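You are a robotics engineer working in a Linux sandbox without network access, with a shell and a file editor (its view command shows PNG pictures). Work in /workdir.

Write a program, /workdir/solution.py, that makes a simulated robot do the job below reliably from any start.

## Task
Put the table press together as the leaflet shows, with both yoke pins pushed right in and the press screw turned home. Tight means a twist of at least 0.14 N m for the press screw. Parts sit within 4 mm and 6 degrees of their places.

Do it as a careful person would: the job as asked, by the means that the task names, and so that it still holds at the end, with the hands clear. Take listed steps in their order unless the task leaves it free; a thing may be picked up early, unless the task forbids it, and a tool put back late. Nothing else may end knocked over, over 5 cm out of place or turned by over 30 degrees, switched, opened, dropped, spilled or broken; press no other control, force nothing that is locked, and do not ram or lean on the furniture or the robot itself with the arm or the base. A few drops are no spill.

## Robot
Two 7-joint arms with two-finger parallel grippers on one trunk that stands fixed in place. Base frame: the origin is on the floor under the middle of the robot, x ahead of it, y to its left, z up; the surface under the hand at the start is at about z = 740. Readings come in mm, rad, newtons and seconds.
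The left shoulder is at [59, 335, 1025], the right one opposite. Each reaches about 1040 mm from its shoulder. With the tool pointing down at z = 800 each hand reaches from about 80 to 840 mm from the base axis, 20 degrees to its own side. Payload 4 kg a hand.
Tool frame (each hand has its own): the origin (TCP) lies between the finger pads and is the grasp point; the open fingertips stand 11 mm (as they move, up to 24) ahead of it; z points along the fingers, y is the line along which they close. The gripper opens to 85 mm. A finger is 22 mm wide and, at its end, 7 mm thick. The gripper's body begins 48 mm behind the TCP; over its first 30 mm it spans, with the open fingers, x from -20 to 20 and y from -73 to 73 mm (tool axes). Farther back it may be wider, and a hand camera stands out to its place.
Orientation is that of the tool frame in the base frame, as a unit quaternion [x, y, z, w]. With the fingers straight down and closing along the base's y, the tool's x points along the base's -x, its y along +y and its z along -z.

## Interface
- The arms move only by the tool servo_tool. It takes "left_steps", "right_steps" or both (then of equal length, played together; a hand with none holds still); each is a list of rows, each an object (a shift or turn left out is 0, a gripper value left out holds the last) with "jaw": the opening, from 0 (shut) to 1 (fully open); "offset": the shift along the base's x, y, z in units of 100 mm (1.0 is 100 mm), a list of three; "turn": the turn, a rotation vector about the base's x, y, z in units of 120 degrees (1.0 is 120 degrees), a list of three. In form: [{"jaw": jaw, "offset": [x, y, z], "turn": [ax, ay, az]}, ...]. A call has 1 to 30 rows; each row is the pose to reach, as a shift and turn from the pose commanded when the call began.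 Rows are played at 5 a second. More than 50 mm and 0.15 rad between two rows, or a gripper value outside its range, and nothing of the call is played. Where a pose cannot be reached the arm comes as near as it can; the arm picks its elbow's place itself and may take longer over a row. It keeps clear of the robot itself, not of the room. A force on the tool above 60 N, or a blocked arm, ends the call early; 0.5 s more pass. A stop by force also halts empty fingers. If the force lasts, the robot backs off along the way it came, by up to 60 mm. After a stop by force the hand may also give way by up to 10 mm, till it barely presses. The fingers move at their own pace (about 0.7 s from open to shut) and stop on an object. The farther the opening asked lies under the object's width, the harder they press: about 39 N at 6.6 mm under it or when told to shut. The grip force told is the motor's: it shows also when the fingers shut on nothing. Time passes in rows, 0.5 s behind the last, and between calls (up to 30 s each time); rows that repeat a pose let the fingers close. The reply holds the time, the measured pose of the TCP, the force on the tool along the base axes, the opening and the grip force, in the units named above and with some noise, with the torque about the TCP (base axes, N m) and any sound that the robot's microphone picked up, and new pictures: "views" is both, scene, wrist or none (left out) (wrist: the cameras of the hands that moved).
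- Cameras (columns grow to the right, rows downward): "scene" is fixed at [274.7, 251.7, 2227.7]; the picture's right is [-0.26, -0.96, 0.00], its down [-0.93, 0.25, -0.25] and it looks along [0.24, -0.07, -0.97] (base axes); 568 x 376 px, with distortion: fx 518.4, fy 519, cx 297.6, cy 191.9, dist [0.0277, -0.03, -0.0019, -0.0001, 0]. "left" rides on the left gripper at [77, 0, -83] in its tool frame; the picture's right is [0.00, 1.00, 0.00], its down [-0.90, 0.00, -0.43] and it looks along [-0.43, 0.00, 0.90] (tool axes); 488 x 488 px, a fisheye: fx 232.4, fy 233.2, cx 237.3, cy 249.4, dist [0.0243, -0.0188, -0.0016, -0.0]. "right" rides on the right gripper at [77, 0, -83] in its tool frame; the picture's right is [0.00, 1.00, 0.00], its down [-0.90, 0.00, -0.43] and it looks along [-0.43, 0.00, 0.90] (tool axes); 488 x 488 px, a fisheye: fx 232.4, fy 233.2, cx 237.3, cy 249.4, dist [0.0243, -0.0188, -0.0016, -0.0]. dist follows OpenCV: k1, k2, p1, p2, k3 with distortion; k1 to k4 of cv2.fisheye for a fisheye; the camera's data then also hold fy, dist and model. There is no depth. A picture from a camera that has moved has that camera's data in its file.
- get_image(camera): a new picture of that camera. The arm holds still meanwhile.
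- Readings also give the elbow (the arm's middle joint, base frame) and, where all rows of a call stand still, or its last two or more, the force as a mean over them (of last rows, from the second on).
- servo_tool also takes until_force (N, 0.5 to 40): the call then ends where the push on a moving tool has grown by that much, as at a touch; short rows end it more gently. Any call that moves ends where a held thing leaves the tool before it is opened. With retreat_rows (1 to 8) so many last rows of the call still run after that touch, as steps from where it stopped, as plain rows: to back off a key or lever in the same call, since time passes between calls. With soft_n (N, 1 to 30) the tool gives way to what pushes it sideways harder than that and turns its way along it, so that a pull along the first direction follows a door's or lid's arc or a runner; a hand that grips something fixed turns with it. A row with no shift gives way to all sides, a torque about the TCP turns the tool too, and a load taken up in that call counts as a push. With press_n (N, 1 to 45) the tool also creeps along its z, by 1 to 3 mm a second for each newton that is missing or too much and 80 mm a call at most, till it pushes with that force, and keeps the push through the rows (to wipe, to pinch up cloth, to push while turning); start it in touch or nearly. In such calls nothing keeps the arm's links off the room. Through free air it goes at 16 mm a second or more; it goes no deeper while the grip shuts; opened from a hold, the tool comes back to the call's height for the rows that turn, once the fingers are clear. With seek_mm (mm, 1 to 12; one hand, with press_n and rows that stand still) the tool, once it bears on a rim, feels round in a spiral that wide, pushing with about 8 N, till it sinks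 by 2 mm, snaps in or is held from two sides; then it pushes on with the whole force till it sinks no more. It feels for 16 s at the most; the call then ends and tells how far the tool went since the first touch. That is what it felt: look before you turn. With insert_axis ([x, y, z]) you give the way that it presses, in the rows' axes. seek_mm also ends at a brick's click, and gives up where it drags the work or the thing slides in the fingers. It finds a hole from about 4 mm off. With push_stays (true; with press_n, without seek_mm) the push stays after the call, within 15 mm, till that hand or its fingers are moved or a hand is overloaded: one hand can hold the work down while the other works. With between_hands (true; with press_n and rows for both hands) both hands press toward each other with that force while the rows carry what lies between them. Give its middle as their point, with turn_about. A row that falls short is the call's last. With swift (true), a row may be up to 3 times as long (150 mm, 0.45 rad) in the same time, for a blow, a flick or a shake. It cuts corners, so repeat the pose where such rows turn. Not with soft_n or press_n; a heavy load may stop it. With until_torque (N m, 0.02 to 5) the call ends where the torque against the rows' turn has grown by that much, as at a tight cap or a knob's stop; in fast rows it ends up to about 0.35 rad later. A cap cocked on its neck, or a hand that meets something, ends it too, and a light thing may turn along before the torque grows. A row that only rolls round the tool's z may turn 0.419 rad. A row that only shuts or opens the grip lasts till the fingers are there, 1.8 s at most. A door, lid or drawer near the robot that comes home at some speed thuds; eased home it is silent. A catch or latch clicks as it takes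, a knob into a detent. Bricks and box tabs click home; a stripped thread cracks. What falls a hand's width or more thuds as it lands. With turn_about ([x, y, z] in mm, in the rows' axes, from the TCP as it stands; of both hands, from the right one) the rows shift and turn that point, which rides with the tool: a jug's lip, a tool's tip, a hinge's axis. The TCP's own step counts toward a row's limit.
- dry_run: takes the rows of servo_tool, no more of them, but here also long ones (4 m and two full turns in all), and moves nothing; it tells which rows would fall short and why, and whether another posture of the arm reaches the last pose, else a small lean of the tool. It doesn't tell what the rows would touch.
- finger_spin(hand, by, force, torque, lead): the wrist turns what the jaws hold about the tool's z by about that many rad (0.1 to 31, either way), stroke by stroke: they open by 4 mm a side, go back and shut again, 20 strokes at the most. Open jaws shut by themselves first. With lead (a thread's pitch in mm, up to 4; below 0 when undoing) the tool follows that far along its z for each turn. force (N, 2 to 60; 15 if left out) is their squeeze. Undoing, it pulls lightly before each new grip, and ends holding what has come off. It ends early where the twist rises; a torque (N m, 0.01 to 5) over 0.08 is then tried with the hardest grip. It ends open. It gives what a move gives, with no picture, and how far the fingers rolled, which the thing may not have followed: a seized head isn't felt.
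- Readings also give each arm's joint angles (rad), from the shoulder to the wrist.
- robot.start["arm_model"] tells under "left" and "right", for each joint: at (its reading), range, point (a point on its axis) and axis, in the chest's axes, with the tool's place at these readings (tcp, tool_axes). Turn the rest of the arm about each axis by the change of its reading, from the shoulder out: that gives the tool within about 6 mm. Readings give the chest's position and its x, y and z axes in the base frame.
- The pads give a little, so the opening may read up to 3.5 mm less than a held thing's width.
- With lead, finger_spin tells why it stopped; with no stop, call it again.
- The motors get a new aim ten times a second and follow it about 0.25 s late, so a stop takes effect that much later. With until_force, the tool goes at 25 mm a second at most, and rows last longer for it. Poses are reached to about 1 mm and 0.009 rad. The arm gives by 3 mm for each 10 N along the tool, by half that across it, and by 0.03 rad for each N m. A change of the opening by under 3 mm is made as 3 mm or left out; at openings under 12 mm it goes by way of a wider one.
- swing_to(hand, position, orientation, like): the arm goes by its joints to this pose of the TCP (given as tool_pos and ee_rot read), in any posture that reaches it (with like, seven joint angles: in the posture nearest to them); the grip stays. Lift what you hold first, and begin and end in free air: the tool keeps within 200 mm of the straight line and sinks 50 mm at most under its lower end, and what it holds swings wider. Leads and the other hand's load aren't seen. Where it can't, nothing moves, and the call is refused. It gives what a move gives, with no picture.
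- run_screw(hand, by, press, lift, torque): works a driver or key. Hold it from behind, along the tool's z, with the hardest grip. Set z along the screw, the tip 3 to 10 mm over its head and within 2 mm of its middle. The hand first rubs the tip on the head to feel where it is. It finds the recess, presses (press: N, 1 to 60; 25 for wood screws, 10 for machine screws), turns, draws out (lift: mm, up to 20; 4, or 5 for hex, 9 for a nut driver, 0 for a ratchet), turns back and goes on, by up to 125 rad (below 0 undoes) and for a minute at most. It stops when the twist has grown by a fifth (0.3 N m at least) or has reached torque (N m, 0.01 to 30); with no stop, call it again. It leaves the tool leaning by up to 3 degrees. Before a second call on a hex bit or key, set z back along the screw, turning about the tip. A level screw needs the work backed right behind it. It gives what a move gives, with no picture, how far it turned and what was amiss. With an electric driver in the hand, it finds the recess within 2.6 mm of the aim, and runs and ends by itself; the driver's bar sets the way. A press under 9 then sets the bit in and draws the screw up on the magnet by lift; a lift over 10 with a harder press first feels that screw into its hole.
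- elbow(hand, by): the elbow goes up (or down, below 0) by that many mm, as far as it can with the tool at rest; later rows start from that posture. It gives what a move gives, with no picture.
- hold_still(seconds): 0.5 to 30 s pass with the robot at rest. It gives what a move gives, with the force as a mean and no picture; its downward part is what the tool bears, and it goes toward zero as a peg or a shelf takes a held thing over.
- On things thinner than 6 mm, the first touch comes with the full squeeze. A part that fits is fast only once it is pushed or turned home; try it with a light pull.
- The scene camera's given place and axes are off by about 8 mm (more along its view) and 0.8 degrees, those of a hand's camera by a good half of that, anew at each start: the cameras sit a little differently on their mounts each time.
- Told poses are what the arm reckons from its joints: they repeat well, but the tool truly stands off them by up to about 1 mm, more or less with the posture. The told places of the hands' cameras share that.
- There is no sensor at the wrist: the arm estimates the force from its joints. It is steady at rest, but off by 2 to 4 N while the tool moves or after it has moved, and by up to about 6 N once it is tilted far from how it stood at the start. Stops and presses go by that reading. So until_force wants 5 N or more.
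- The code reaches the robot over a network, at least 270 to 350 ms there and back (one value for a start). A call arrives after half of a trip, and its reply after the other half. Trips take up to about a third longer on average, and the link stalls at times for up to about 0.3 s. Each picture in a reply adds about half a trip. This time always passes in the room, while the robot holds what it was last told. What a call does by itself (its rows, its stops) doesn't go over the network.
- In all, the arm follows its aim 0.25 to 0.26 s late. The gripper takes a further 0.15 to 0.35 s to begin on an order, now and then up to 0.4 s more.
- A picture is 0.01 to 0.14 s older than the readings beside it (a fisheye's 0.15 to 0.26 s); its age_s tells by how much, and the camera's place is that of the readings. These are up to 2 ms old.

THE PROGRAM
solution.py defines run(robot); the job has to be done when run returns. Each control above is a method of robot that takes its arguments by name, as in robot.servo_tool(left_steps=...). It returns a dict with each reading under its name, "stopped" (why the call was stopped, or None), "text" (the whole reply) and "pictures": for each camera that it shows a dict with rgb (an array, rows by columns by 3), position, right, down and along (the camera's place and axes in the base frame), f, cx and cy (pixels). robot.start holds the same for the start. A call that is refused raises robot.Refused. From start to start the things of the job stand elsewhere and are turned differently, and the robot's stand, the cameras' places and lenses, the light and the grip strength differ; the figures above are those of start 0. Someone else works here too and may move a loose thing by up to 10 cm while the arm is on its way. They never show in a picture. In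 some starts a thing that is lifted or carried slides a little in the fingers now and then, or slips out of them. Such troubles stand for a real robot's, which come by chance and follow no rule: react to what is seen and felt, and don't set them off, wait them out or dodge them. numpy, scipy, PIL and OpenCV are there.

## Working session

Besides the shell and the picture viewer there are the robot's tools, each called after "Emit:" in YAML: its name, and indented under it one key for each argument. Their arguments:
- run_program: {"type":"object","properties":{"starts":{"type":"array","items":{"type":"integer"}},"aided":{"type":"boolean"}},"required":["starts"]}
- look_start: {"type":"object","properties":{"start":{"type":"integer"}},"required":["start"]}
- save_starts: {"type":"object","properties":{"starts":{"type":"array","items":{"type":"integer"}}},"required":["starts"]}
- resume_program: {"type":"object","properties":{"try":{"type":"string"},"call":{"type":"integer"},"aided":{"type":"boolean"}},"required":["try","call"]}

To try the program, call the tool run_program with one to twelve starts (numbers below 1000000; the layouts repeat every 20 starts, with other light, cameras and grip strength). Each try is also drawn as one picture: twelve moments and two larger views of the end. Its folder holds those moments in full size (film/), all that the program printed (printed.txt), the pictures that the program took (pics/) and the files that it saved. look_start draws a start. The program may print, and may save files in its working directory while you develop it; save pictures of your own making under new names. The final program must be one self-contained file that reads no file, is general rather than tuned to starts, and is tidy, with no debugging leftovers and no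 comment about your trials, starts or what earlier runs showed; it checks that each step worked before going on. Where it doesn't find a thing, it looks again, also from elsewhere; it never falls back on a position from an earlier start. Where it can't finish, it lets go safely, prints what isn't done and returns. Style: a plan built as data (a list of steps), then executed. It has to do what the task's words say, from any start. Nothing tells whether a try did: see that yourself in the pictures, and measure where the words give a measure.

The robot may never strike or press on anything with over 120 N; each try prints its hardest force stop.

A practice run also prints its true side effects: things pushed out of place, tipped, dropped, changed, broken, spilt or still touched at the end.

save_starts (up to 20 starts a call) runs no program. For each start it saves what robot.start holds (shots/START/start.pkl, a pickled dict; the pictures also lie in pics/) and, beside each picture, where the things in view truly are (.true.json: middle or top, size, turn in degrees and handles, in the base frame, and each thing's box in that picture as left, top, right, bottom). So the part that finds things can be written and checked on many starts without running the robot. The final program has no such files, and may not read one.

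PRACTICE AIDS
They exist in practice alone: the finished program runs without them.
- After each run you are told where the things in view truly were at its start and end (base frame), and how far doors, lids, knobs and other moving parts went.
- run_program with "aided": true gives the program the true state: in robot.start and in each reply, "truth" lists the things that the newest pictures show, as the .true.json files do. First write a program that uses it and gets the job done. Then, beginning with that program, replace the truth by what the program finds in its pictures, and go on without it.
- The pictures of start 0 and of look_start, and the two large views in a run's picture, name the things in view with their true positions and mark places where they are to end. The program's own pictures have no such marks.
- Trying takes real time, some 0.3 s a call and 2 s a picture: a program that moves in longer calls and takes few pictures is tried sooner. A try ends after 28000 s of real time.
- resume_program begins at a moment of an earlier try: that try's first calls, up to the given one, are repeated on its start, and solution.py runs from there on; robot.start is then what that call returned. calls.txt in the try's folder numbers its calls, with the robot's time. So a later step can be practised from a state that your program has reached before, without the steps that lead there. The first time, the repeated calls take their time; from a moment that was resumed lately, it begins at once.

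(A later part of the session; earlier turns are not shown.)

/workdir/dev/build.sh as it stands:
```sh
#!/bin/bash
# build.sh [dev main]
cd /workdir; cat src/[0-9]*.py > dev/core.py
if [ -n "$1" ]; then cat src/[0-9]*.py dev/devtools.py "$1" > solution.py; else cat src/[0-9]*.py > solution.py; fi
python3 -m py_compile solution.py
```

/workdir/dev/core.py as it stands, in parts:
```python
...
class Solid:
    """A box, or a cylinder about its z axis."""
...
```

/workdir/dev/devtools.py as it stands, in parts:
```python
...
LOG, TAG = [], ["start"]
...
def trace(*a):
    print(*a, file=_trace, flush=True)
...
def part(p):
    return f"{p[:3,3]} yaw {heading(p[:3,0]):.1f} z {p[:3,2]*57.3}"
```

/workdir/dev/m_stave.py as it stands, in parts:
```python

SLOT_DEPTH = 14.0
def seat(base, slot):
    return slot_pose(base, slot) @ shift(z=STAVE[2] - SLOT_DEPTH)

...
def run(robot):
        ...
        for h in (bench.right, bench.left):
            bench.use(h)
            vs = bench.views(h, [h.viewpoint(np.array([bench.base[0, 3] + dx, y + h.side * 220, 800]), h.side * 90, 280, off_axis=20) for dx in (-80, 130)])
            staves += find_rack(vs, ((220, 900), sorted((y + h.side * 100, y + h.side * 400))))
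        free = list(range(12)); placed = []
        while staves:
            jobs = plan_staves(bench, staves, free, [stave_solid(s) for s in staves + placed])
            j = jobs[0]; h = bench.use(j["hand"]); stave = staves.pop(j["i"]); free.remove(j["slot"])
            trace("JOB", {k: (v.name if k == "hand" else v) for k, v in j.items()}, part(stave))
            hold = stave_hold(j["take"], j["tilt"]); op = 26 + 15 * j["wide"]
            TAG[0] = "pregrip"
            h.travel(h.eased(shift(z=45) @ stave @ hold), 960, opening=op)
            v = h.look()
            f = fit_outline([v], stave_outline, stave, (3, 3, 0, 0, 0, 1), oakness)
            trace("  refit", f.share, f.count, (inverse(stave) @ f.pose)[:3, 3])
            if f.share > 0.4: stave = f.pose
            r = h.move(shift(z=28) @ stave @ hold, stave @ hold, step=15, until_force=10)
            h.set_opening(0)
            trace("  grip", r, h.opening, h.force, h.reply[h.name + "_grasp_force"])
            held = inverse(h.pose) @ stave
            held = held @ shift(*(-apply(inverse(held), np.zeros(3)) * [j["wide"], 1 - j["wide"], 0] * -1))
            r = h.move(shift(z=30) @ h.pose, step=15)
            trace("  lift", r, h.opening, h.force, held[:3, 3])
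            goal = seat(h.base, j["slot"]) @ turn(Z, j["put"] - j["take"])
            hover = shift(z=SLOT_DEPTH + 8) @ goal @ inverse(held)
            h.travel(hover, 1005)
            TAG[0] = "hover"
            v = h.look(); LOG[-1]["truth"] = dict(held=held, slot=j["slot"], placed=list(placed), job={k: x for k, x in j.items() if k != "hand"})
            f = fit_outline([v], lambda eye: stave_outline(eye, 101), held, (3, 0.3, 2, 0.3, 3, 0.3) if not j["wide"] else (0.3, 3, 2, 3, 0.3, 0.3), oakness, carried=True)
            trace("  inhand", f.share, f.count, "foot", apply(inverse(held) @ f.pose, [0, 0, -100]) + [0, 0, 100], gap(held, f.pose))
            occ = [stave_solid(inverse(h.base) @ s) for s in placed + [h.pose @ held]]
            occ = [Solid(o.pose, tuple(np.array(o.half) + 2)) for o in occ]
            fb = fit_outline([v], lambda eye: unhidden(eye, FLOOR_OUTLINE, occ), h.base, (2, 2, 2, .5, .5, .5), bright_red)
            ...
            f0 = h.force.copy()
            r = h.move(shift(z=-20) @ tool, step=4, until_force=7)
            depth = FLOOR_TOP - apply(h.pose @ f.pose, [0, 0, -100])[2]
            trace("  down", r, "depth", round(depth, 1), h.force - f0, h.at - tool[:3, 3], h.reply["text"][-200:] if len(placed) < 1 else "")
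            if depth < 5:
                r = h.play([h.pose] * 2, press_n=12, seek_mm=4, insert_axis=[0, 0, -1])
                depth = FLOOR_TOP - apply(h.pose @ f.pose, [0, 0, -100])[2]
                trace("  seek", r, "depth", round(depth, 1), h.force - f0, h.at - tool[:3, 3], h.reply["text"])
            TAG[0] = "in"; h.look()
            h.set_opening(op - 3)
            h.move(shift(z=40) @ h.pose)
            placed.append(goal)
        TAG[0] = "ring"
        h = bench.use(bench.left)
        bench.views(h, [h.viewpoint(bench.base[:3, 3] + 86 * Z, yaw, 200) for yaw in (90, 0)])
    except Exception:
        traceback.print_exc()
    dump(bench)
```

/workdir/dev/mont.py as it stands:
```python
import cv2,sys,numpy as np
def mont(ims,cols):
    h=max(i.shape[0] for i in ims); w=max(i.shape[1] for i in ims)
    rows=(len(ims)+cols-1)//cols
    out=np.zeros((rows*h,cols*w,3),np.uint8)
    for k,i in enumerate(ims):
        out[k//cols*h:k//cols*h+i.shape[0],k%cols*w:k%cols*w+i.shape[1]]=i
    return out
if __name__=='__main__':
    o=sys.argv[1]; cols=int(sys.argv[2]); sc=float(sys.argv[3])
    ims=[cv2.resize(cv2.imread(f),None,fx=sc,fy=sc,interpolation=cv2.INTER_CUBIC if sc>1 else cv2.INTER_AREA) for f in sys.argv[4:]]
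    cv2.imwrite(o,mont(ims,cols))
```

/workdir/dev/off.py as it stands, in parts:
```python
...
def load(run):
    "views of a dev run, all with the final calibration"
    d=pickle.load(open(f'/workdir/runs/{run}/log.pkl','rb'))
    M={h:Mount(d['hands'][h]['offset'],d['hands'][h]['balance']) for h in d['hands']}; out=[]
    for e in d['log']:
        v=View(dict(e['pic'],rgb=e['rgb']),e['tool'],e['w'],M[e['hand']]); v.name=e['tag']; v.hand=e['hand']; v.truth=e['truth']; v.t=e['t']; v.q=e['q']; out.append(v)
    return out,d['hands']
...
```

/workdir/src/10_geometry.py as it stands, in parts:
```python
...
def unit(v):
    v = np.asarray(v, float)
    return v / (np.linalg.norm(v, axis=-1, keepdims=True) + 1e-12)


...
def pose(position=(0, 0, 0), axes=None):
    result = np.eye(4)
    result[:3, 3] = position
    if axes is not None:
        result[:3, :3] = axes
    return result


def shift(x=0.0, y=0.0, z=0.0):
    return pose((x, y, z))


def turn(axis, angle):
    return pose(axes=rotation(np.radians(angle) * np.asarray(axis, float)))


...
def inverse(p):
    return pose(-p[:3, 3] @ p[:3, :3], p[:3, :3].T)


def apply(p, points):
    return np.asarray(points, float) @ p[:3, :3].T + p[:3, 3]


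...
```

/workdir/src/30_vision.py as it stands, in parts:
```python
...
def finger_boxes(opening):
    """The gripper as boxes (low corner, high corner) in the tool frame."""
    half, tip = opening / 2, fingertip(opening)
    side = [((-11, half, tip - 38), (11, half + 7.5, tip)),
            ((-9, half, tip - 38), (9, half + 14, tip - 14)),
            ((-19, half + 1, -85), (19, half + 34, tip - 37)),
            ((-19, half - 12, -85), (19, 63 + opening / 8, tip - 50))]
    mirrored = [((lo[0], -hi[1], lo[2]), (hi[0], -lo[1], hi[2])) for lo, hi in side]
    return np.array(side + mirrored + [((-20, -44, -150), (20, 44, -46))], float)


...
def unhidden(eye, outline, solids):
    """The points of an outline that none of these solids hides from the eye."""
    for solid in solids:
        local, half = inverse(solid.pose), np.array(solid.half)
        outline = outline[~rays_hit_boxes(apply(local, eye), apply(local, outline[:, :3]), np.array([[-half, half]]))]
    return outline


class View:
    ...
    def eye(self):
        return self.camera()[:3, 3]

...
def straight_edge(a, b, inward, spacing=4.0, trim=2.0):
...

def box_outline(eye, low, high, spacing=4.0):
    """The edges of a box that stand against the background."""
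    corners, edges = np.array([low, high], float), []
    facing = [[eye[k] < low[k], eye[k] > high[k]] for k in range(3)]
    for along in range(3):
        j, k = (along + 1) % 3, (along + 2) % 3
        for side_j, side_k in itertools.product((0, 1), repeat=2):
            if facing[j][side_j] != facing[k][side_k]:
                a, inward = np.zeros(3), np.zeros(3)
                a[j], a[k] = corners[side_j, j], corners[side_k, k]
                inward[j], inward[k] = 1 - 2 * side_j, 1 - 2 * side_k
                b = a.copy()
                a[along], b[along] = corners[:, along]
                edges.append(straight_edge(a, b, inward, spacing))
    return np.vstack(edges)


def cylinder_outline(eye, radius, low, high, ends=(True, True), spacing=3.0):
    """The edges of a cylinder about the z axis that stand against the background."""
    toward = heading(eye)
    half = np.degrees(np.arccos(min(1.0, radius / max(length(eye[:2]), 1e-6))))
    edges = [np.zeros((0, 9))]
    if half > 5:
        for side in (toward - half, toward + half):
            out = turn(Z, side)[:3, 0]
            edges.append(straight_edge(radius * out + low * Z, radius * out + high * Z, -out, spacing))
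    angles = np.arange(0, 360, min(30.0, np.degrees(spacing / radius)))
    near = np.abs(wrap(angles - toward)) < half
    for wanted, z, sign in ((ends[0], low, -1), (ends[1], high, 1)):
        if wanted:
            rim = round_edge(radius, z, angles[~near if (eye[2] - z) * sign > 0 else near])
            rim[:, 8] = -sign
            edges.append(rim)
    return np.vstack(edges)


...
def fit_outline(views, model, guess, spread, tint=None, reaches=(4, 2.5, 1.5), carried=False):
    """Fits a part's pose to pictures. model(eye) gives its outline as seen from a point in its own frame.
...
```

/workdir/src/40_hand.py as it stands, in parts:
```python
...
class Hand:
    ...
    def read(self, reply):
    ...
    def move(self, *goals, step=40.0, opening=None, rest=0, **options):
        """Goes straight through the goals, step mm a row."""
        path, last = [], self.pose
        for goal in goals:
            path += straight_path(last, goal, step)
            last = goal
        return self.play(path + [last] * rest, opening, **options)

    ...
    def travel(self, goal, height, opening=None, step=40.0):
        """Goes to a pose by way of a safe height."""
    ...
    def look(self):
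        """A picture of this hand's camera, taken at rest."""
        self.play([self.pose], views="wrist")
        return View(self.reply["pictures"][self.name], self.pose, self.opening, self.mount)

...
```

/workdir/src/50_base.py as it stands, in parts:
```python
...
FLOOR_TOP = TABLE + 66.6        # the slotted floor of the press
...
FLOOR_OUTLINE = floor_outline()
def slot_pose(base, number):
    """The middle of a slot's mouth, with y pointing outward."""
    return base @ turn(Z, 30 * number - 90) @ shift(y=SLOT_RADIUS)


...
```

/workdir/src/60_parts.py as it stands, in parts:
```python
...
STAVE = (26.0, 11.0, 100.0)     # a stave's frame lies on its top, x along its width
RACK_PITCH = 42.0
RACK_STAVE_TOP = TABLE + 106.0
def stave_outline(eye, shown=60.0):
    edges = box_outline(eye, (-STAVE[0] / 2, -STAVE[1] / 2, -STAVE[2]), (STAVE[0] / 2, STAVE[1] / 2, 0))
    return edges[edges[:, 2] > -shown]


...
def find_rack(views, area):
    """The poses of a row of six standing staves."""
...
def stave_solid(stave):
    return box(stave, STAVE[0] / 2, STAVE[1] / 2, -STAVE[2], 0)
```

View /workdir/v/a.png

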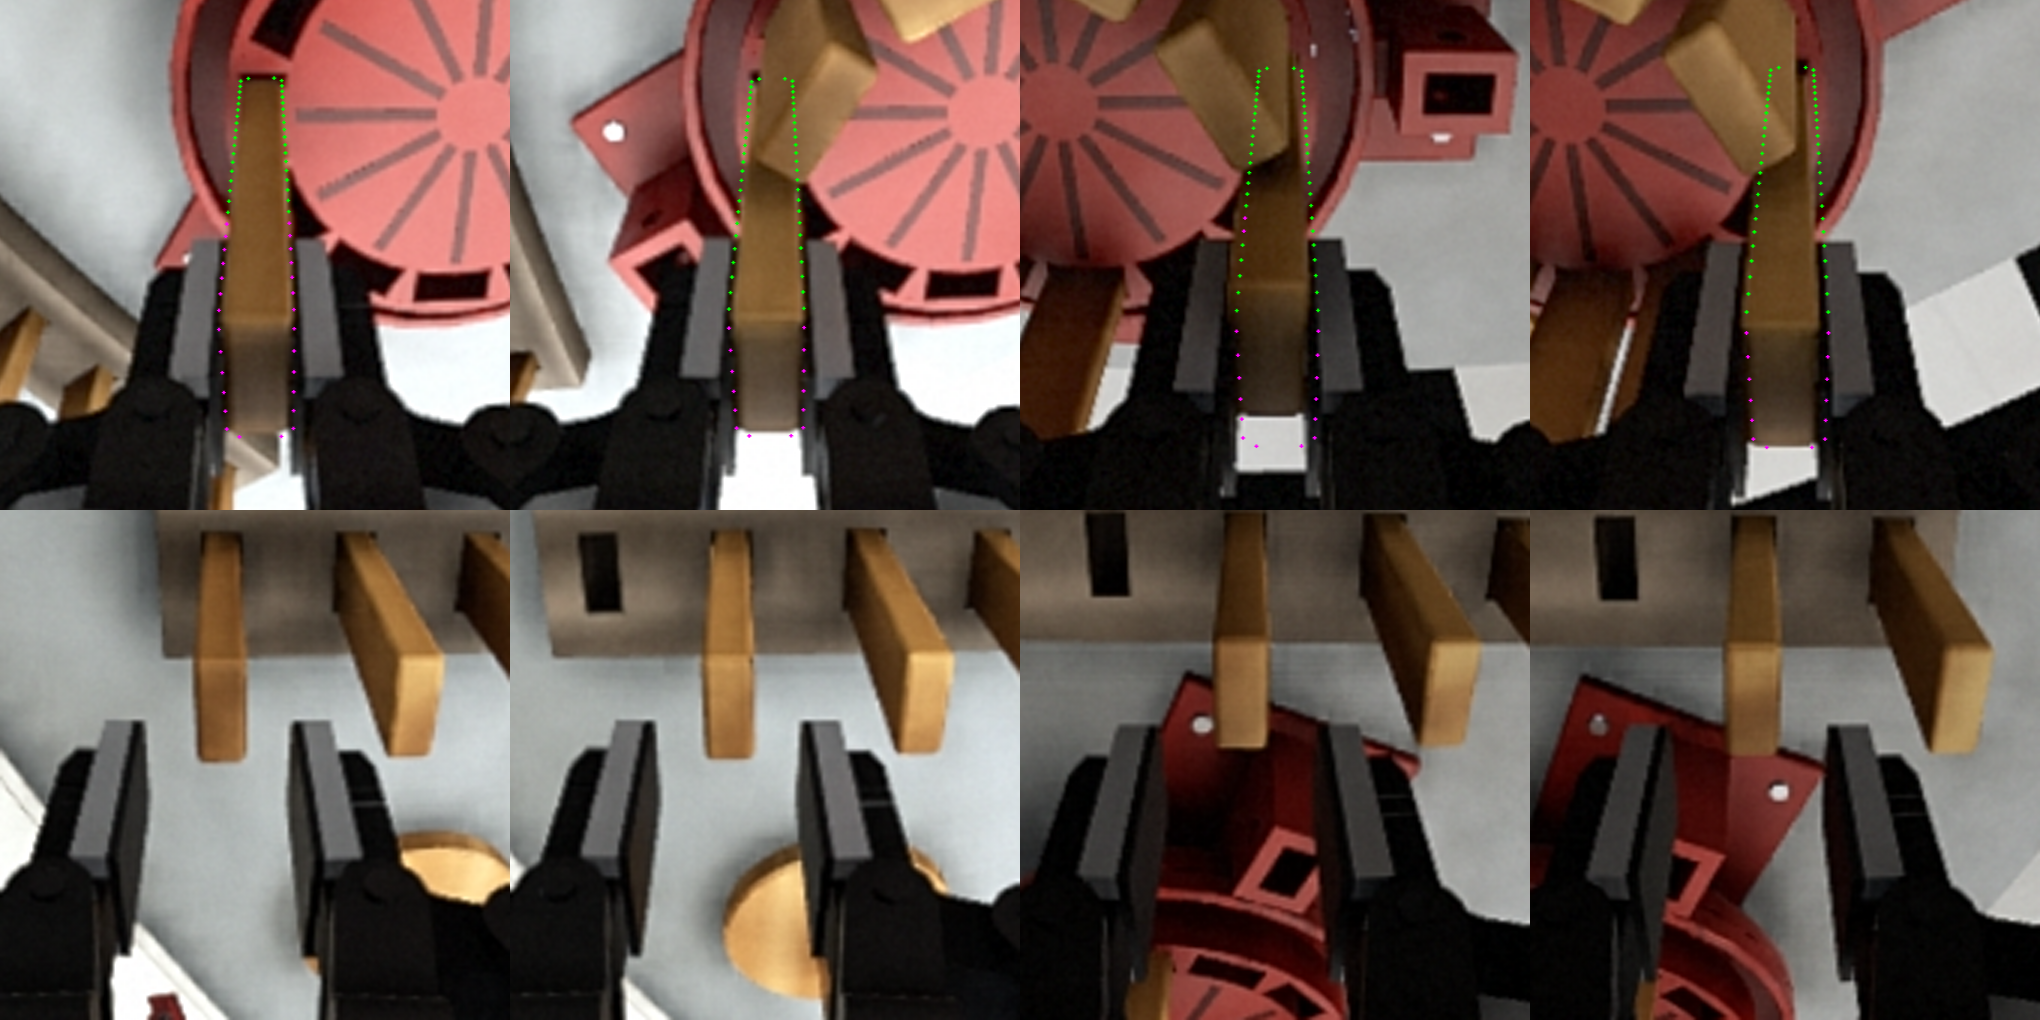

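```bash
cd /workdir; python3 - <<'E'
s=open('src/30_vision.py').read()
a=s.index("def box_outline"); b=s.index("def cylinder_outline")
s=s[:a]+'''def box_outline(eye, low, high, spacing=(4.0, 4.0, 4.0), rounding=0.0):
    """The edges of a box that stand against the background."""
    corners, edges = np.array([low, high], float), []
    facing = [[eye[k] < low[k], eye[k] > high[k]] for k in range(3)]
    for along in range(3):
        j, k = (along + 1) % 3, (along + 2) % 3
        for side_j, side_k in itertools.product((0, 1), repeat=2):
            if facing[j][side_j] != facing[k][side_k]:
                a, inward, direction = np.zeros(3), np.zeros(3), np.eye(3)[along]
                a[j], a[k] = corners[side_j, j], corners[side_k, k]
                inward[j], inward[k] = 1 - 2 * side_j, 1 - 2 * side_k
                normal = unit(np.cross(direction, eye - a))
                normal *= np.sign(normal @ inward)
                a += rounding * (inward - normal)
                edges.append(straight_edge(a + low[along] * direction, a + high[along] * direction, normal,
                                           spacing[along], 2.0 + rounding / 2))
    return np.vstack(edges)


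'''+s[b:]
open('src/30_vision.py','w').write(s)
s=open('src/60_parts.py').read()
s=s.replace("(STAVE[0] / 2, STAVE[1] / 2, 0))","(STAVE[0] / 2, STAVE[1] / 2, 0), (3, 1, 7), ROUNDING)")
s=s.replace("RACK_PITCH = 42.0","ROUNDING = 1.5\nRACK_PITCH = 42.0")
open('src/60_parts.py','w').write(s)
E
dev/build.sh; cat > /tmp/a.py <<'E'
import sys; sys.path.insert(0,'/workdir/dev')
from off import *
D=[]
for run in ('011_start21','011_start23','011_start34'):
    vs,H=load(run)
    for h in ('left','right'):
        y=H[h]['base'][1,3]; sd=1 if h=='left' else -1
        w=[v for v in vs if v.hand==h and v.name in('survey','base')]
        st=find_rack(w,((220,900),sorted((y+sd*100,y+sd*400))))
        D.append((w,st[2]@shift(y=21)))
for r,th,wd in ((0,11,26),(1,11,26),(1.5,11,26),(2,11,26),(2.5,11,26),(2,10.6,25.6),(1.5,10.6,25.6),(1.5,11,25.6),(1.5,10.6,26)):
    core.ROUNDING=r; core.STAVE=(wd,th,100.)
    F=[fit_outline(w,rack_outline,g,(3,3,3,0,0,2),oakness) for w,g in D]
    print(r,th,wd,np.array([f.pose[2,3] for f in F]),np.mean([f.share for f in F]).round(3))
E
python3 /tmp/a.py
```

```text
0 11 26 [845.18 844.88 844.44 844.06 843.92 843.6 ] 0.693
1 11 26 [845.53 845.34 845.15 844.63 844.81 844.39] 0.74
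1.5 11 26 [845.48 845.59 845.49 844.88 845.18 844.76] 0.76
2 11 26 [845.82 845.9  845.83 845.27 845.5  845.15] 0.775
2.5 11 26 [846.32 846.23 846.15 845.69 845.8  845.52] 0.773
2 10.6 25.6 [846.25 846.12 846.14 845.77 845.81 845.47] 0.773
1.5 10.6 25.6 [845.84 845.8  845.83 845.36 845.53 845.13] 0.78
1.5 11 25.6 [845.62 845.68 845.63 845.07 845.39 844.9 ] 0.774
1.5 10.6 26 [845.65 845.66 845.7  845.15 845.41 844.98] 0.773
```

```bash
cd /workdir; sed -i 's/^ROUNDING = 1.5/ROUNDING = 2.0/' src/60_parts.py; python3 - <<'E'
s=open('dev/m_stave.py').read()
s=s.replace("SLOT_DEPTH = 14.0","SLOT_DEPTH = 21.6")
a=s.index('            hover = shift(z=SLOT_DEPTH + 8)'); b=s.index('            TAG[0] = "in"')
s=s[:a]+'''            over = pose(h.base[:3, 3] + (100 + 90) * Z, goal[:3, :3])
            h.travel(over @ inverse(held), 1000)
            TAG[0] = "hover"
            v = h.look(); LOG[-1]["truth"] = dict(held=held, slot=j["slot"], placed=list(placed), job={k: x for k, x in j.items() if k != "hand"})
            f = fit_outline([v], lambda eye: stave_outline(eye, 101), held, (2, 0.3, 0.7, 0.3, 1, 0.3) if not j["wide"] else (0.3, 2, .7, 1, 0.3, 0.3), oakness, carried=True)
            trace("  inhand", round(f.share, 2), f.count, "foot", apply(inverse(held) @ f.pose, [0, 0, -100]) + [0, 0, 100], "top", (inverse(held) @ f.pose)[:3, 3], h.reply[h.name + "_grasp_force"])
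            occ = [stave_solid(inverse(h.base) @ s) for s in placed + [h.pose @ held]]
            occ = [Solid(o.pose, tuple(np.array(o.half) + 2)) for o in occ]
            fb = fit_outline([v], lambda eye: unhidden(eye, FLOOR_OUTLINE, occ), h.base, (2, 2, 2, .5, .5, .5), bright_red)
            slot_now = slot_pose(fb.pose, j["slot"])
            trace("  base", round(fb.share, 2), fb.count, (inverse(slot_pose(h.base, j["slot"]) @ turn(Z, j["put"] - j["take"])) @ slot_now)[:3, 3])
            goal = seat(h.base, j["slot"]) @ turn(Z, j["put"] - j["take"]); goal[:3, 3] = seat(fb.pose, j["slot"])[:3, 3]
            goal[:2, 3] = slot_now[:2, 3]
            def tool_at(dx, dy, depth): return goal @ shift(dx, dy, SLOT_DEPTH - depth) @ inverse(f.pose)
            def depth_now(): return FLOOR_TOP - apply(h.pose @ f.pose, [0, 0, -100])[2]
            h.move(tool_at(0, 0, -90), tool_at(0, 0, -4), step=25)
            def peck(dx, dy):
                h.move(shift(z=depth_now() + 3) @ h.pose, tool_at(dx, dy, -3))
                r = h.move(tool_at(dx, dy, 7), step=2.5, until_force=6)
                return round(depth_now(), 1)
            if len(placed) in (0, 3, 11):
                xs = np.arange(-3, 3.1, .5)
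                trace("  scan x", [float(peck(x, 0)) for x in xs]); trace("  scan y", [float(peck(0, x)) for x in xs])
            for n, (dx, dy) in enumerate([(0, 0), (1.2, 0), (-1.2, 0), (0, 1.2), (0, -1.2), (1.2, 1.2), (-1.2, 1.2), (1.2, -1.2), (-1.2, -1.2), (2.4, 0), (-2.4, 0)]):
                d = peck(dx, dy)
                if d > 4.5: break
            f0 = h.force.copy()
            r = h.move(shift(z=depth_now() - 26) @ h.pose, step=3, until_force=10, soft_n=3)
            trace("  pecks", n, d, "then", round(depth_now(), 1), f0, h.force, (inverse(goal) @ h.pose @ f.pose)[:3, 3], str(r)[:60])
'''+s[b:]
s=s.replace('TAG[0] = "in"; h.look()\n','\n')
s=s.replace('''trace("JOB", {k: (v.name if k == "hand" else v) for k, v in j.items()}, part(stave))''','''trace("JOB", j["hand"].name, *[j[k] for k in ("slot", "wide", "tilt", "take", "put")])''')
s=s.replace('trace("  refit", f.share,','trace("  refit", round(f.share, 2),').replace('''            trace("  grip", r, h.opening, h.force, h.reply[h.name + "_grasp_force"])\n''','').replace('''            trace("  lift", r, h.opening, h.force, held[:3, 3])\n''','')
open('dev/m_stave.py','w').write(s)
s=open('src/30_vision.py').read()
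s=s.replace("((-19, half - 12, -85), (19, 63 + opening / 8, tip - 50))]","((-19, max(7, half - 12), -85), (19, 63 + opening / 8, tip - 50))]")
open('src/30_vision.py','w').write(s)
E
dev/build.sh dev/m_stave.py
```

```text
(no output)
```

Emit:
run_program:
  starts: [21,25,34]

```text
start 21: the program ran to its end; ended at 707 s after 403 calls; force stops 0; side effects: none; picture: runs/012_start21/film.png
truly, at the start (base frame, mm): oak stave middle [463.0, 405.0, 796.0], turned -111.0 degrees; oak stave middle [502.0, 390.0, 796.0], turned -111.0 degrees; oak stave middle [542.0, 375.0, 796.0], turned -111.0 degrees; oak stave middle [581.0, 360.0, 796.0], turned -111.0 degrees; oak stave middle [620.0, 345.0, 796.0], turned -111.0 degrees; oak stave middle [659.0, 330.0, 796.0], turned -111.0 degrees; oak stave middle [464.0, -59.0, 796.0], turned -67.0 degrees; oak stave middle [502.0, -43.0, 796.0], turned -67.0 degrees; oak stave middle [541.0, -26.0, 796.0], turned -67.0 degrees; oak stave middle [580.0, -10.0, 796.0], turned -67.0 degrees; oak stave middle [618.0, 7.0, 796.0], turned -67.0 degrees; oak stave middle [657.0, 23.0, 796.0], turned -67.0 degrees; yoke pin middle [423.0, -137.0, 758.0], turned -89.0 degrees; yoke pin middle [424.0, -181.0, 758.0], turned -89.0 degrees; top hoop middle [443.0, 612.0, 749.0], turned 31.0 degrees; pressing plate middle [643.0, 535.0, 787.0], turned -113.0 degrees
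truly, at the end (base frame, mm): oak stave middle [426.0, 170.0, 835.0], turned -91.0 degrees; oak stave middle [435.0, 202.0, 835.0], turned -121.0 degrees; oak stave middle [458.0, 225.0, 835.0], turned -152.0 degrees; oak stave middle [490.0, 234.0, 835.0], turned -1.0 degrees; oak stave middle [522.0, 226.0, 835.0], turned -31.0 degrees; oak stave middle [545.0, 202.0, 835.0], turned -61.0 degrees; oak stave middle [434.0, 138.0, 835.0], turned -60.0 degrees; oak stave middle [458.0, 115.0, 835.0], turned -30.0 degrees; oak stave middle [490.0, 106.0, 835.0], turned 0.0 degrees; oak stave middle [522.0, 115.0, 835.0], turned 30.0 degrees; oak stave middle [545.0, 138.0, 835.0], turned 59.0 degrees; oak stave middle [554.0, 170.0, 835.0], turned 89.0 degrees; yoke pin middle [423.0, -137.0, 758.0], turned -89.0 degrees; yoke pin middle [424.0, -181.0, 758.0], turned -89.0 degrees; top hoop middle [443.0, 612.0, 749.0], turned 31.0 degrees; pressing plate middle [643.0, 535.0, 787.0], turned -113.0 degrees

start 25: the program ran to its end; ended at 713 s after 380 calls; force stops 0; side effects: none; picture: runs/012_start25/film.png
truly, at the start (base frame, mm): oak stave middle [369.0, 266.0, 796.0], turned -88.0 degrees; oak stave middle [411.0, 267.0, 796.0], turned -88.0 degrees; oak stave middle [453.0, 269.0, 796.0], turned -88.0 degrees; oak stave middle [495.0, 271.0, 796.0], turned -88.0 degrees; oak stave middle [537.0, 273.0, 796.0], turned -88.0 degrees; oak stave middle [579.0, 274.0, 796.0], turned -88.0 degrees; oak stave middle [417.0, -141.0, 796.0], turned -95.0 degrees; oak stave middle [459.0, -145.0, 796.0], turned -95.0 degrees; oak stave middle [501.0, -148.0, 796.0], turned -95.0 degrees; oak stave middle [543.0, -152.0, 796.0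], turned -95.0 degrees; oak stave middle [585.0, -155.0, 796.0], turned -95.0 degrees; oak stave middle [626.0, -159.0, 796.0], turned -95.0 degrees; yoke pin middle [400.0, -238.0, 758.0], turned -99.0 degrees; yoke pin middle [393.0, -281.0, 758.0], turned -99.0 degrees; top hoop middle [552.0, 440.0, 749.0], turned 160.0 degrees; pressing plate middle [626.0, 77.0, 787.0], turned 104.0 degrees
truly, at the end (base frame, mm): oak stave middle [426.0, 70.0, 835.0], turned -90.0 degrees; oak stave middle [435.0, 102.0, 835.0], turned -120.0 degrees; oak stave middle [458.0, 126.0, 835.0], turned -150.0 degrees; oak stave middle [490.0, 134.0, 835.0], turned 0.0 degrees; oak stave middle [522.0, 126.0, 835.0], turned -30.0 degrees; oak stave middle [546.0, 102.0, 835.0], turned -60.0 degrees; oak stave middle [435.0, 38.0, 835.0], turned 119.0 degrees; oak stave middle [458.0, 15.0, 835.0], turned 149.0 degrees; oak stave middle [490.0, 6.0, 835.0], turned 179.0 degrees; oak stave middle [522.0, 15.0, 835.0], turned -151.0 degrees; oak stave middle [545.0, 38.0, 835.0], turned 59.0 degrees; oak stave middle [554.0, 70.0, 835.0], turned 90.0 degrees; yoke pin middle [400.0, -238.0, 758.0], turned -99.0 degrees; yoke pin middle [393.0, -281.0, 758.0], turned -99.0 degrees; top hoop middle [552.0, 440.0, 749.0], turned 160.0 degrees; pressing plate middle [626.0, 77.0, 787.0], turned 104.0 degrees

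start 34: the program ran to its end; ended at 726 s after 385 calls; force stops 0; side effects: none; picture: runs/012_start34/film.png
truly, at the start (base frame, mm): oak stave middle [593.0, 258.0, 796.0], turned -88.0 degrees; oak stave middle [635.0, 260.0, 796.0], turned -88.0 degrees; oak stave middle [677.0, 262.0, 796.0], turned -88.0 degrees; oak stave middle [719.0, 263.0, 796.0], turned -88.0 degrees; oak stave middle [761.0, 265.0, 796.0], turned -88.0 degrees; oak stave middle [803.0, 267.0, 796.0], turned -88.0 degrees; oak stave middle [467.0, -163.0, 796.0], turned -86.0 degrees; oak stave middle [509.0, -161.0, 796.0], turned -86.0 degrees; oak stave middle [551.0, -158.0, 796.0], turned -86.0 degrees; oak stave middle [593.0, -155.0, 796.0], turned -86.0 degrees; oak stave middle [635.0, -152.0, 796.0], turned -86.0 degrees; oak stave middle [677.0, -149.0, 796.0], turned -86.0 degrees; yoke pin middle [567.0, -230.0, 758.0], turned -89.0 degrees; yoke pin middle [568.0, -274.0, 758.0], turned -89.0 degrees; top hoop middle [531.0, 496.0, 749.0], turned 155.0 degrees; pressing plate middle [733.0, 438.0, 787.0], turned 76.0 degrees
truly, at the end (base frame, mm): oak stave middle [558.0, 125.0, 835.0], turned -150.0 degrees; oak stave middle [590.0, 134.0, 835.0], turned 1.0 degrees; oak stave middle [622.0, 126.0, 835.0], turned -30.0 degrees; oak stave middle [645.0, 102.0, 835.0], turned -59.0 degrees; oak stave middle [654.0, 70.0, 835.0], turned -89.0 degrees; oak stave middle [645.0, 38.0, 835.0], turned -120.0 degrees; oak stave middle [526.0, 70.0, 835.0], turned 90.0 degrees; oak stave middle [535.0, 38.0, 835.0], turned -60.0 degrees; oak stave middle [622.0, 15.0, 835.0], turned 31.0 degrees; oak stave middle [558.0, 15.0, 835.0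], turned -30.0 degrees; oak stave middle [534.0, 102.0, 835.0], turned 60.0 degrees; oak stave middle [590.0, 6.0, 835.0], turned 0.0 degrees; yoke pin middle [567.0, -230.0, 758.0], turned -89.0 degrees; yoke pin middle [568.0, -274.0, 758.0], turned -89.0 degrees; top hoop middle [531.0, 496.0, 749.0], turned 155.0 degrees; pressing plate middle [733.0, 438.0, 787.0], turned 76.0 degrees
```

```bash
cd /workdir; for s in 21 25 34; do echo == $s; grep -v look# runs/012_start$s/trace.txt | tr '\n' ' ' | sed 's/JOB/\n/g; s/  */ /g; s/stopped in row//g; s/: the force on the tool chang//g;' | cut -c1-520; done
```

```text
== 21

 left 1 0 0 0 180 refit 0.86 31 [3.37 1.35 0. ] inhand 0.75 24 foot [-0.04 -0.78 0. ] top [-0.01 -0.26 0. ] 19.4 base 0.99 344 [ 0.45 -0.65 -0.11] scan x [-0.5, -0.1, -0.2, -0.1, 1.3, 2.2, 2.0, 6.7, 6.8, 6.4, 7.2, 7.5, 7.3] scan y [-0.2, 0.1, 1.0, 0.1, 1.4, 2.0, 1.9, 2.1, 7.9, 7.7, 7.1, 1.8, 0.2] pecks 0 6.7 then 21.5 [-0.4 1.7 -0.6] [-2.1 1.9 8.1] [-0.57 -0.11 0.21] None 
 left 0 0 0 0 0 refit 0.97 35 [-0.39 -0.98 0. ] inhand 0.88 28 foot [-0.3 -0.26 -0.04] top [-0.51 -0.1 -0.04] 19.8 base 1.0 299 [ 0.34 -0.91 -0.1 ] pecks 2 7.2 then 21.8 [1.8 1.1 0.8] [-1. 0. 9.5] [-0.88 1.1 -0.13] None 
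 left 2 0 0 0 180 refit 0.86 31 [2.14 1.28 0. ] inhand 0.75 24 foot [ 0.25 -0.41 -0.02] top [ 0.18 -0.15 -0.02] 20.2 base 0.99 297 [ 0.54 -0.72 -0.12] pecks 0 7.8 then 21.7 [ 1.9 -0.3 0.9] [-0.1 0.4 2.1] [0.58 0.33 0. ]  7 (left hand)ed 
 left 11 0 0 0 0 refit 0.89 32 [-0.25 -1. 0. ] inhand 0.75 24 foot [-0.18 -0.26 -0.01] top [-0.15 -0.14 -0.01] 19.5 base 1.0 280 [ 0.48 -1.05 0.11] scan x [-0.6, 6.6, 6.6, 7.2, 7.2, 6.3, 6.4, 7.2, 6.2, 6.9, 6.2, 4.3, 5.8] scan y [-1.0, -0.9, -0.7, 0.5, -0.2, 0.5, 0.4, 0.7, 0.8, 0.5, 0.8, 0.8, 0.9] pecks 5 6.9 then 22.4 [-1.1 -1.1 -0.6] [-0.8 1.8 6.8] [-0.24 1.36 -0.92] None 
 left 3 0 0 0 180 refit 0.78 28 [0.63 1.05 0. ] inhand 0.81 26 foot [ 0.24 -0.25 0.02] top [ 0.03 -0.12 0.02] 20.1 base 1.0 249 [ 0.49 -0.67 0.06] pecks 1 7.2 then 21.6 [2. 0.2 1.4] [-0.5 -0.9 9. ] [ 1.14 0.7 -0.05] None 
 left 4 0 0 0 0 refit 0.81 29 [-0.81 1.22 0. ] inhand 0.81 26 foot [ 0.66 0.53 -0.07] top [ 0.43 0.18 -0.07] 19.5 base 0.98 262 [ 0.18 -0.29 -0.37] pecks 2 7.7 then 21.9 [1.9 1.1 1.8] [-0.8 0.8 10.7] [-1.02 0.12 0.1 ] None 
 left 5 0 0 0 0 refit 0.86 31 [-1.66 1.15 0. ] inhand 0.75 24 foot [-0.1 0.71 -0.19] top [-0.28 0.24 -0.19] 19.5 base 1.0 234 [ 0.12 -0.11 -0.22] pecks 2 7.3 then 21.9 [ 0.5 -0.1 -0.6] [0.4 1.5 1.3] [-0.77 0.4 -0.08]  7 (left hand)ed 
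 left 6 0 0 0 0 refit 0.64 23 [-0.59 0.89 0. ] inhand 0.55 22 foot [-2.46 0.23 -0.08] top [-1.24 0.03 -0.08] 20.4 base 0.99 210 [ 0.37 -0.61 -0.65] pecks 0 7.7 then 21.7 [ 0.7 -2.2 2.6] [-0.1 -1.2 11. ] [-0.38 -0.12 0.53] None 
 right 10 0 0 0 0 refit 0.94 34 [ 0.03 -0. 0. ] inhand 0.66 21 foot [-1.04 -0.89 -0.01] top [-0.61 -0.33 -0.02] 19.9 base 1.0 182 [ 0.32 -0.21 -0.19] pecks 0 7.5 then 21.5 [-1.2 -0.1 1.9] [-1.3 -1.6 5.5] [-0.51 -0.29 0.27] None 
 right 9 0 0 0 0 refit 0.83 30 [ 0.07 -0.43 0. ] inhand 0.53 17 foot [-1.04 -0.69 -0.04] top [-0.57 -0.28 -0.04] 19.2 base 0.98 178 [ 0.2 -0.26 0.11] pecks 0 6.5 then 21.4 [-0.5 -1.8 1.9] [-1.8 -0.6 8.3] [ 0.04 -1.06 0.04] None 
 right 8 0 0 0 0 refit 0.83 30 [0.17 0.2 0. ] inhand 0.62 20 foot [ 0.12 -0.72 -0.06] top [-0.2 -0.25 -0.06] 20.1 base 0.96 145 [ 0.27 -0.1 0.11] pecks 0 7.0 then 21.6 [-0.5 -0.4 2.1] [-1.5 -1.4 7.9] [-0.33 0.05 -0.07] None 
 right 7 0 0 0 0 refit 0.78 28 [ 0.25 -0.15 0. ] inhand 0.75 24 foot [0.29 0.06 0.02] top [0.36 0.01 0.02] 19.7 base 0.98 124 [ 0.39 0.03 -0.01] scan x [-0.4, -0.2, 1.0, -0.0, 1.4, 6.0, 6.5, 2.0, 1.6, -0.1, 1.5, 0.1, -0.0] scan y [0.2, 0.3, -0.0, 2.0, 1.8, 1.5, 7.7, 6.9, 7.1, 6.5, 7.1, 2.2, 0.3] pecks 1 7.5 then 22.1 [ 2. -1.4 0.7] [-0.4 0.2 6.7] [ 1.4 0.63 -0.47] None 
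== 25

 left 1 0 0 0 180 refit 0.92 33 [-0.33 0.06 0. ] inhand 0.81 26 foot [ 0.25 0.06 -0.04] top [ 0.27 0.05 -0.04] 42.8 base 1.0 343 [-0.38 -0.08 -0.26] scan x [-0.5, 0.1, -0.6, -0.3, 7.2, 7.8, 7.5, 6.7, 6.4, 6.9, 0.7, -0.4, -0.8] scan y [-0.4, -0.5, -0.5, 1.2, 1.0, 1.2, 7.3, 7.5, 7.8, 7.0, 2.0, -0.5, 0.6] pecks 0 7.2 then 21.4 [ 0.9 -1.1 1.4] [0. 0.8 7.9] [-0.21 0.09 0.42] None 
 left 2 0 0 0 180 refit 0.92 33 [-0.17 0.08 0. ] inhand 0.91 29 foot [-0.02 0.02 -0.1 ] top [-0.15 0.02 -0.1 ] 42.2 base 1.0 318 [-0.24 0.2 -0.1 ] pecks 0 7.3 then 21.6 [ 2.2 -2.3 1.7] [-0.1 -1.9 9. ] [-0.73 -0.49 0.1 ] None 
 left 3 0 0 0 180 refit 0.97 35 [-0.01 0.35 0. ] inhand 0.97 31 foot [-0.23 -0.45 0.06] top [ 0.11 -0.15 0.05] 43.2 base 1.0 300 [-0.02 0.04 -0.07] pecks 0 6.7 then 21.6 [ 0.7 -2.6 0.7] [-0.8 -2.4 8.9] [-0.55 0.21 0.03] None 
 left 4 0 0 0 0 refit 0.94 34 [-0.35 0.11 0. ] inhand 0.88 28 foot [ 0.38 0.01 -0.18] top [-0.07 -0.03 -0.18] 42.0 base 1.0 301 [-0.3 -0.32 -0.02] scan x [-0.2, -0.3, -0.4, 1.4, 1.2, 1.4, 7.0, 7.6, 7.2, 0.8, -0.5, 0.5, -0.6] scan y [-0.3, -0.3, 1.4, -0.1, 6.9, 7.1, 7.2, 7.8, 6.8, 6.1, -0.4, 1.7, -0.2] pecks 0 6.5 then 21.6 [ 1.8 -3.7 1.7] [ 1.3 -1.7 2.6] [-0.25 -0.58 0.04]  7 (left hand)ed 
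 left 5 0 0 0 0 refit 0.97 35 [0.12 0.37 0. ] inhand 0.88 28 foot [-0.19 0.23 -0.2 ] top [-0.52 0.06 -0.2 ] 42.7 base 1.0 264 [-0.38 -0.14 -0.09] pecks 0 7.1 then 21.7 [-0.9 -2.9 0.3] [ 0.2 -1.4 1.8] [ 0.07 -0.08 -0. ]  7 (left hand)ed 
 left 6 0 0 0 0 refit 0.94 34 [-0. 0.37 0. ] inhand 0.88 28 foot [0.1 0.46 0.01] top [0.03 0.14 0.01] 43.0 base 1.0 246 [-0.03 -0.1 0.12] pecks 0 7.1 then 21.5 [ 1.9 -2.9 1. ] [-1.3 -1.6 10.4] [-0.4 0.34 -0.01] None 
 right 0 0 0 0 0 refit 0.83 30 [ 3.12 -2.8 0. ] inhand 0.5 16 foot [-0.44 -1.13 -0.06] top [-0.27 -0.4 -0.06] 42.7 base 0.98 198 [-0.35 -0.65 -0.01] pecks 0 7.1 then 21.6 [ 0.2 0.9 -1. ] [-0.4 3.4 5.4] [-0.65 0.43 0.05] None 
 right 11 0 0 0 0 refit 0.97 35 [ 1.91 -2.62 0. ] inhand 0.75 24 foot [ 0.02 -1.02 0.03] top [ 0.22 -0.38 0.03] 42.9 base 0.99 195 [-0.34 -0.93 -0.21] pecks 0 6.6 then 21.7 [-0.3 -0.3 1.3] [-1. -1.1 9.5] [-0.78 0.4 0.14] None 
 right 10 0 0 180 0 refit 0.75 27 [ 0.74 -1.15 0. ] inhand 0.78 25 foot [-0.99 0.47 -0.05] top [-0.46 0.21 -0.05] 42.9 base 0.99 182 [ 0.36 0.94 -0.22] pecks 0 7.1 then 21.8 [ 0.1 -1. 1. ] [ 1.2 -0.1 8.4] [ 0.8 -0.74 0.07] None 
 right 9 0 0 180 0 refit 0.97 35 [-0.54 -0.03 0. ] inhand 0.66 21 foot [-0.81 0.27 0.03] top [-0.68 0.12 0.03] 42.9 base 0.98 179 [ 0.34 1.25 -0.22] pecks 0 7.5 then 21.5 [ 0.8 -1.4 0.1] [ 0. -1.3 8.3] [ 0.94 -0.67 0.34] None 
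 right 8 0 0 180 0 refit 0.94 34 [-1.05 0.51 0. ] inhand 0.87 26 foot [-1.53 0.01 0.12] top [-1.27 0.02 0.12] 42.4 base 0.96 149 [ 0.25 1.43 -0.25] pecks 1 7.7 then 21.7 [-1.5 -0.4 0. ] [-2.6 -1.5 9.1] [ 1.45 -0.44 0.18] None 
 right 7 0 0 180 0 refit 0.78 28 [-2.58 0.88 0. ] inhand 0.9 27 foot [-1.27 -0.9 0.22] top [-1.17 -0.29 0.22] 42.8 base 0.92 122 [-0. 1.48 -0.12] scan x [-0.6, -0.4, -0.3, -0.6, -0.2, 1.1, 1.5, 1.3, 1.7, 1.5, -0.3, 1.4, -0.1] scan y [2.1, -0.1, 7.5, 1.3, 7.5, 7.3, 1.8, 1.6, -0.2, 1.3, -0.1, -0.1, -0.1] pecks 0 8.0 then 21.8 [ 0.1 -1.6 -0.9] [-1.8 -1.3 7.3] [ 0.09 -0.15 -0.08] None 
== 34

 left 11 1 -10 90 270 refit 0.51 18 [-1.84 -0.26 0. ] inhand 0.79 22 foot [-0.14 -0.33 0.04] top [-0.06 0.11 0.04] 29.6 base 1.0 292 [-1.07 -0.12 0.04] scan x [1.8, -0.2, 6.5, 7.1, 7.6, 7.3, 8.2, 2.2, 7.4, -0.3, -0.1, -0.1, -0.1] scan y [0.1, 0.1, 1.8, 7.5, 7.3, 6.9, 7.6, 7.1, 6.7, 7.2, 7.1, 6.9, 7.0] pecks 3 7.1 then 22.3 [ 0.2 -0.4 0.4] [-1.5 -0.3 6.2] [-0.53 1.76 -0.7 ] None 
 left 0 0 20 180 0 refit 1.0 36 [-1.04 -0.49 0. ] inhand 0.92 35 foot [ 0.72 -0.05 -0.01] top [ 0.37 -0.04 -0.01] 29.6 base 1.0 312 [-0.13 1.2 -0.43] pecks 0 6.9 then 21.8 [ 1.7 -1. 1.3] [-0.5 0.1 5.7] [-1.04 -0.41 0.22] None 
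 left 1 0 0 0 180 refit 0.83 30 [-0.05 0.5 0. ] inhand 0.69 22 foot [-0.17 -0.21 -0.03] top [-0.03 -0.02 -0.03] 30.3 base 1.0 298 [-0.48 0.38 -0.06] pecks 0 6.9 then 21.8 [ 0.8 -0.3 1. ] [-1.1 0.1 6.8] [-1.19 0.2 -0.17] None 
 left 2 0 0 0 180 refit 0.83 30 [0.04 0.77 0. ] inhand 0.69 22 foot [ 0.68 0.08 -0. ] top [ 0.41 0.05 -0. ] 29.2 base 0.99 273 [-0.14 0.62 -0. ] scan x [-0.3, 0.7, 1.4, 1.1, 7.3, 6.5, 6.9, 6.7, 7.0, -0.4, 6.7, -0.4, -0.5] scan y [-0.3, 0.9, -0.1, 6.4, 6.8, 7.0, 7.1, 7.6, 2.3, 1.7, 1.8, -0.3, -0.0] pecks 0 6.4 then 22.0 [0.5 0. 2.3] [0.4 1. 6. ] [-0.2 0.2 -0.4] None 
 left 3 0 0 0 180 refit 0.83 30 [0.62 0.89 0. ] inhand 0.75 24 foot [ 0.08 -0.39 -0.01] top [ 0.07 -0.12 -0.01] 29.4 base 0.98 247 [0.06 0.39 0.01] pecks 0 6.9 then 21.6 [ 3.3 -0.7 1.2] [ 1.5 -1.3 8.8] [-0.41 -0.4 -0.03] None 
 left 4 0 0 0 0 refit 0.72 26 [1.22 1.59 0. ] inhand 0.69 22 foot [-0.77 0.5 -0.07] top [-0.68 0.18 -0.07] 29.9 base 1.0 259 [-0.93 -0.15 -0.19] pecks 0 6.6 then 21.7 [0.5 1.1 2. ] [2. 2.4 9.2] [ 0.56 -0.3 0.11] None 
 left 10 0 0 0 0 refit 0.83 30 [-0.54 0.33 0. ] inhand 0.72 23 foot [ 0.32 0.07 -0.01] top [ 0.25 0.04 -0.01] 29.2 base 0.99 217 [ 0.27 0.22 -0.51] pecks 0 7.6 then 21.4 [-1.3 -1.8 1.6] [-2.9 -1.3 7.7] [0.38 0.18 0.7 ] None 
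 right 9 0 0 0 0 refit 0.89 32 [-0.87 0.42 0. ] inhand 0.75 24 foot [ 0.96 -0.1 0. ] top [ 0.63 -0.03 0. ] 29.6 base 0.99 195 [-0.02 0.1 -0.38] pecks 0 7.2 then 21.7 [-1.1 -0.2 1. ] [-2. -1.5 6. ] [-0.48 -0.65 0.28] None 
 right 5 0 0 0 180 refit 0.97 35 [-1.29 0.34 0. ] inhand 0.74 23 foot [ 0.95 -0.75 -0. ] top [ 0.65 -0.27 -0. ] 29.3 base 1.0 162 [-0.08 -0.32 -0.04] pecks 0 7.4 then 21.6 [-0.3 0.6 0.6] [-0.4 -1. 7.6] [-0.68 0.28 0.04] None 
 right 8 0 0 0 0 refit 0.83 30 [-0.68 0.52 0. ] inhand 0.72 23 foot [1.32 0.37 0.05] top [0.94 0.16 0.05] 29.8 base 0.99 170 [-0.27 0.05 -0.06] pecks 0 7.5 then 21.5 [-1.1 0.8 0.3] [-0.9 -1.2 7.6] [ 0.4 -0.29 0.2 ] None 
 right 7 0 0 0 0 refit 0.86 31 [-0.42 0.79 0. ] inhand 0.62 20 foot [0.35 0.66 0.06] top [0.07 0.2 0.06] 30.0 base 1.0 143 [-0.32 0.16 0.13] pecks 0 7.4 then 21.4 [-0.6 -0.3 0.5] [-1.2 0.2 7.7] [-0.06 -0.05 0.02] None 
 right 6 0 0 0 180 refit 0.81 29 [0.16 0.83 0. ] inhand 0.77 23 foot [-0.63 -0.76 0.33] top [ 0.87 -0.25 0.32] 29.9 base 1.0 121 [-0.02 -0.34 0.13] scan x [-1.2, -0.9, 6.4, 7.2, 7.1, 7.6, 7.2, 7.3, -0.5, 1.6, -0.5, -0.7, -0.5] scan y [-0.7, 6.5, -0.6, 7.6, 6.9, 7.7, 6.6, 6.4, 1.2, 1.7, 0.9, -0.2, -0.5] pecks 1 7.0 then 21.5 [-0.2 -0.7 0.9] [ 1. -2.1 7.7] [ 0.4 -0.06 0. ] None 
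```

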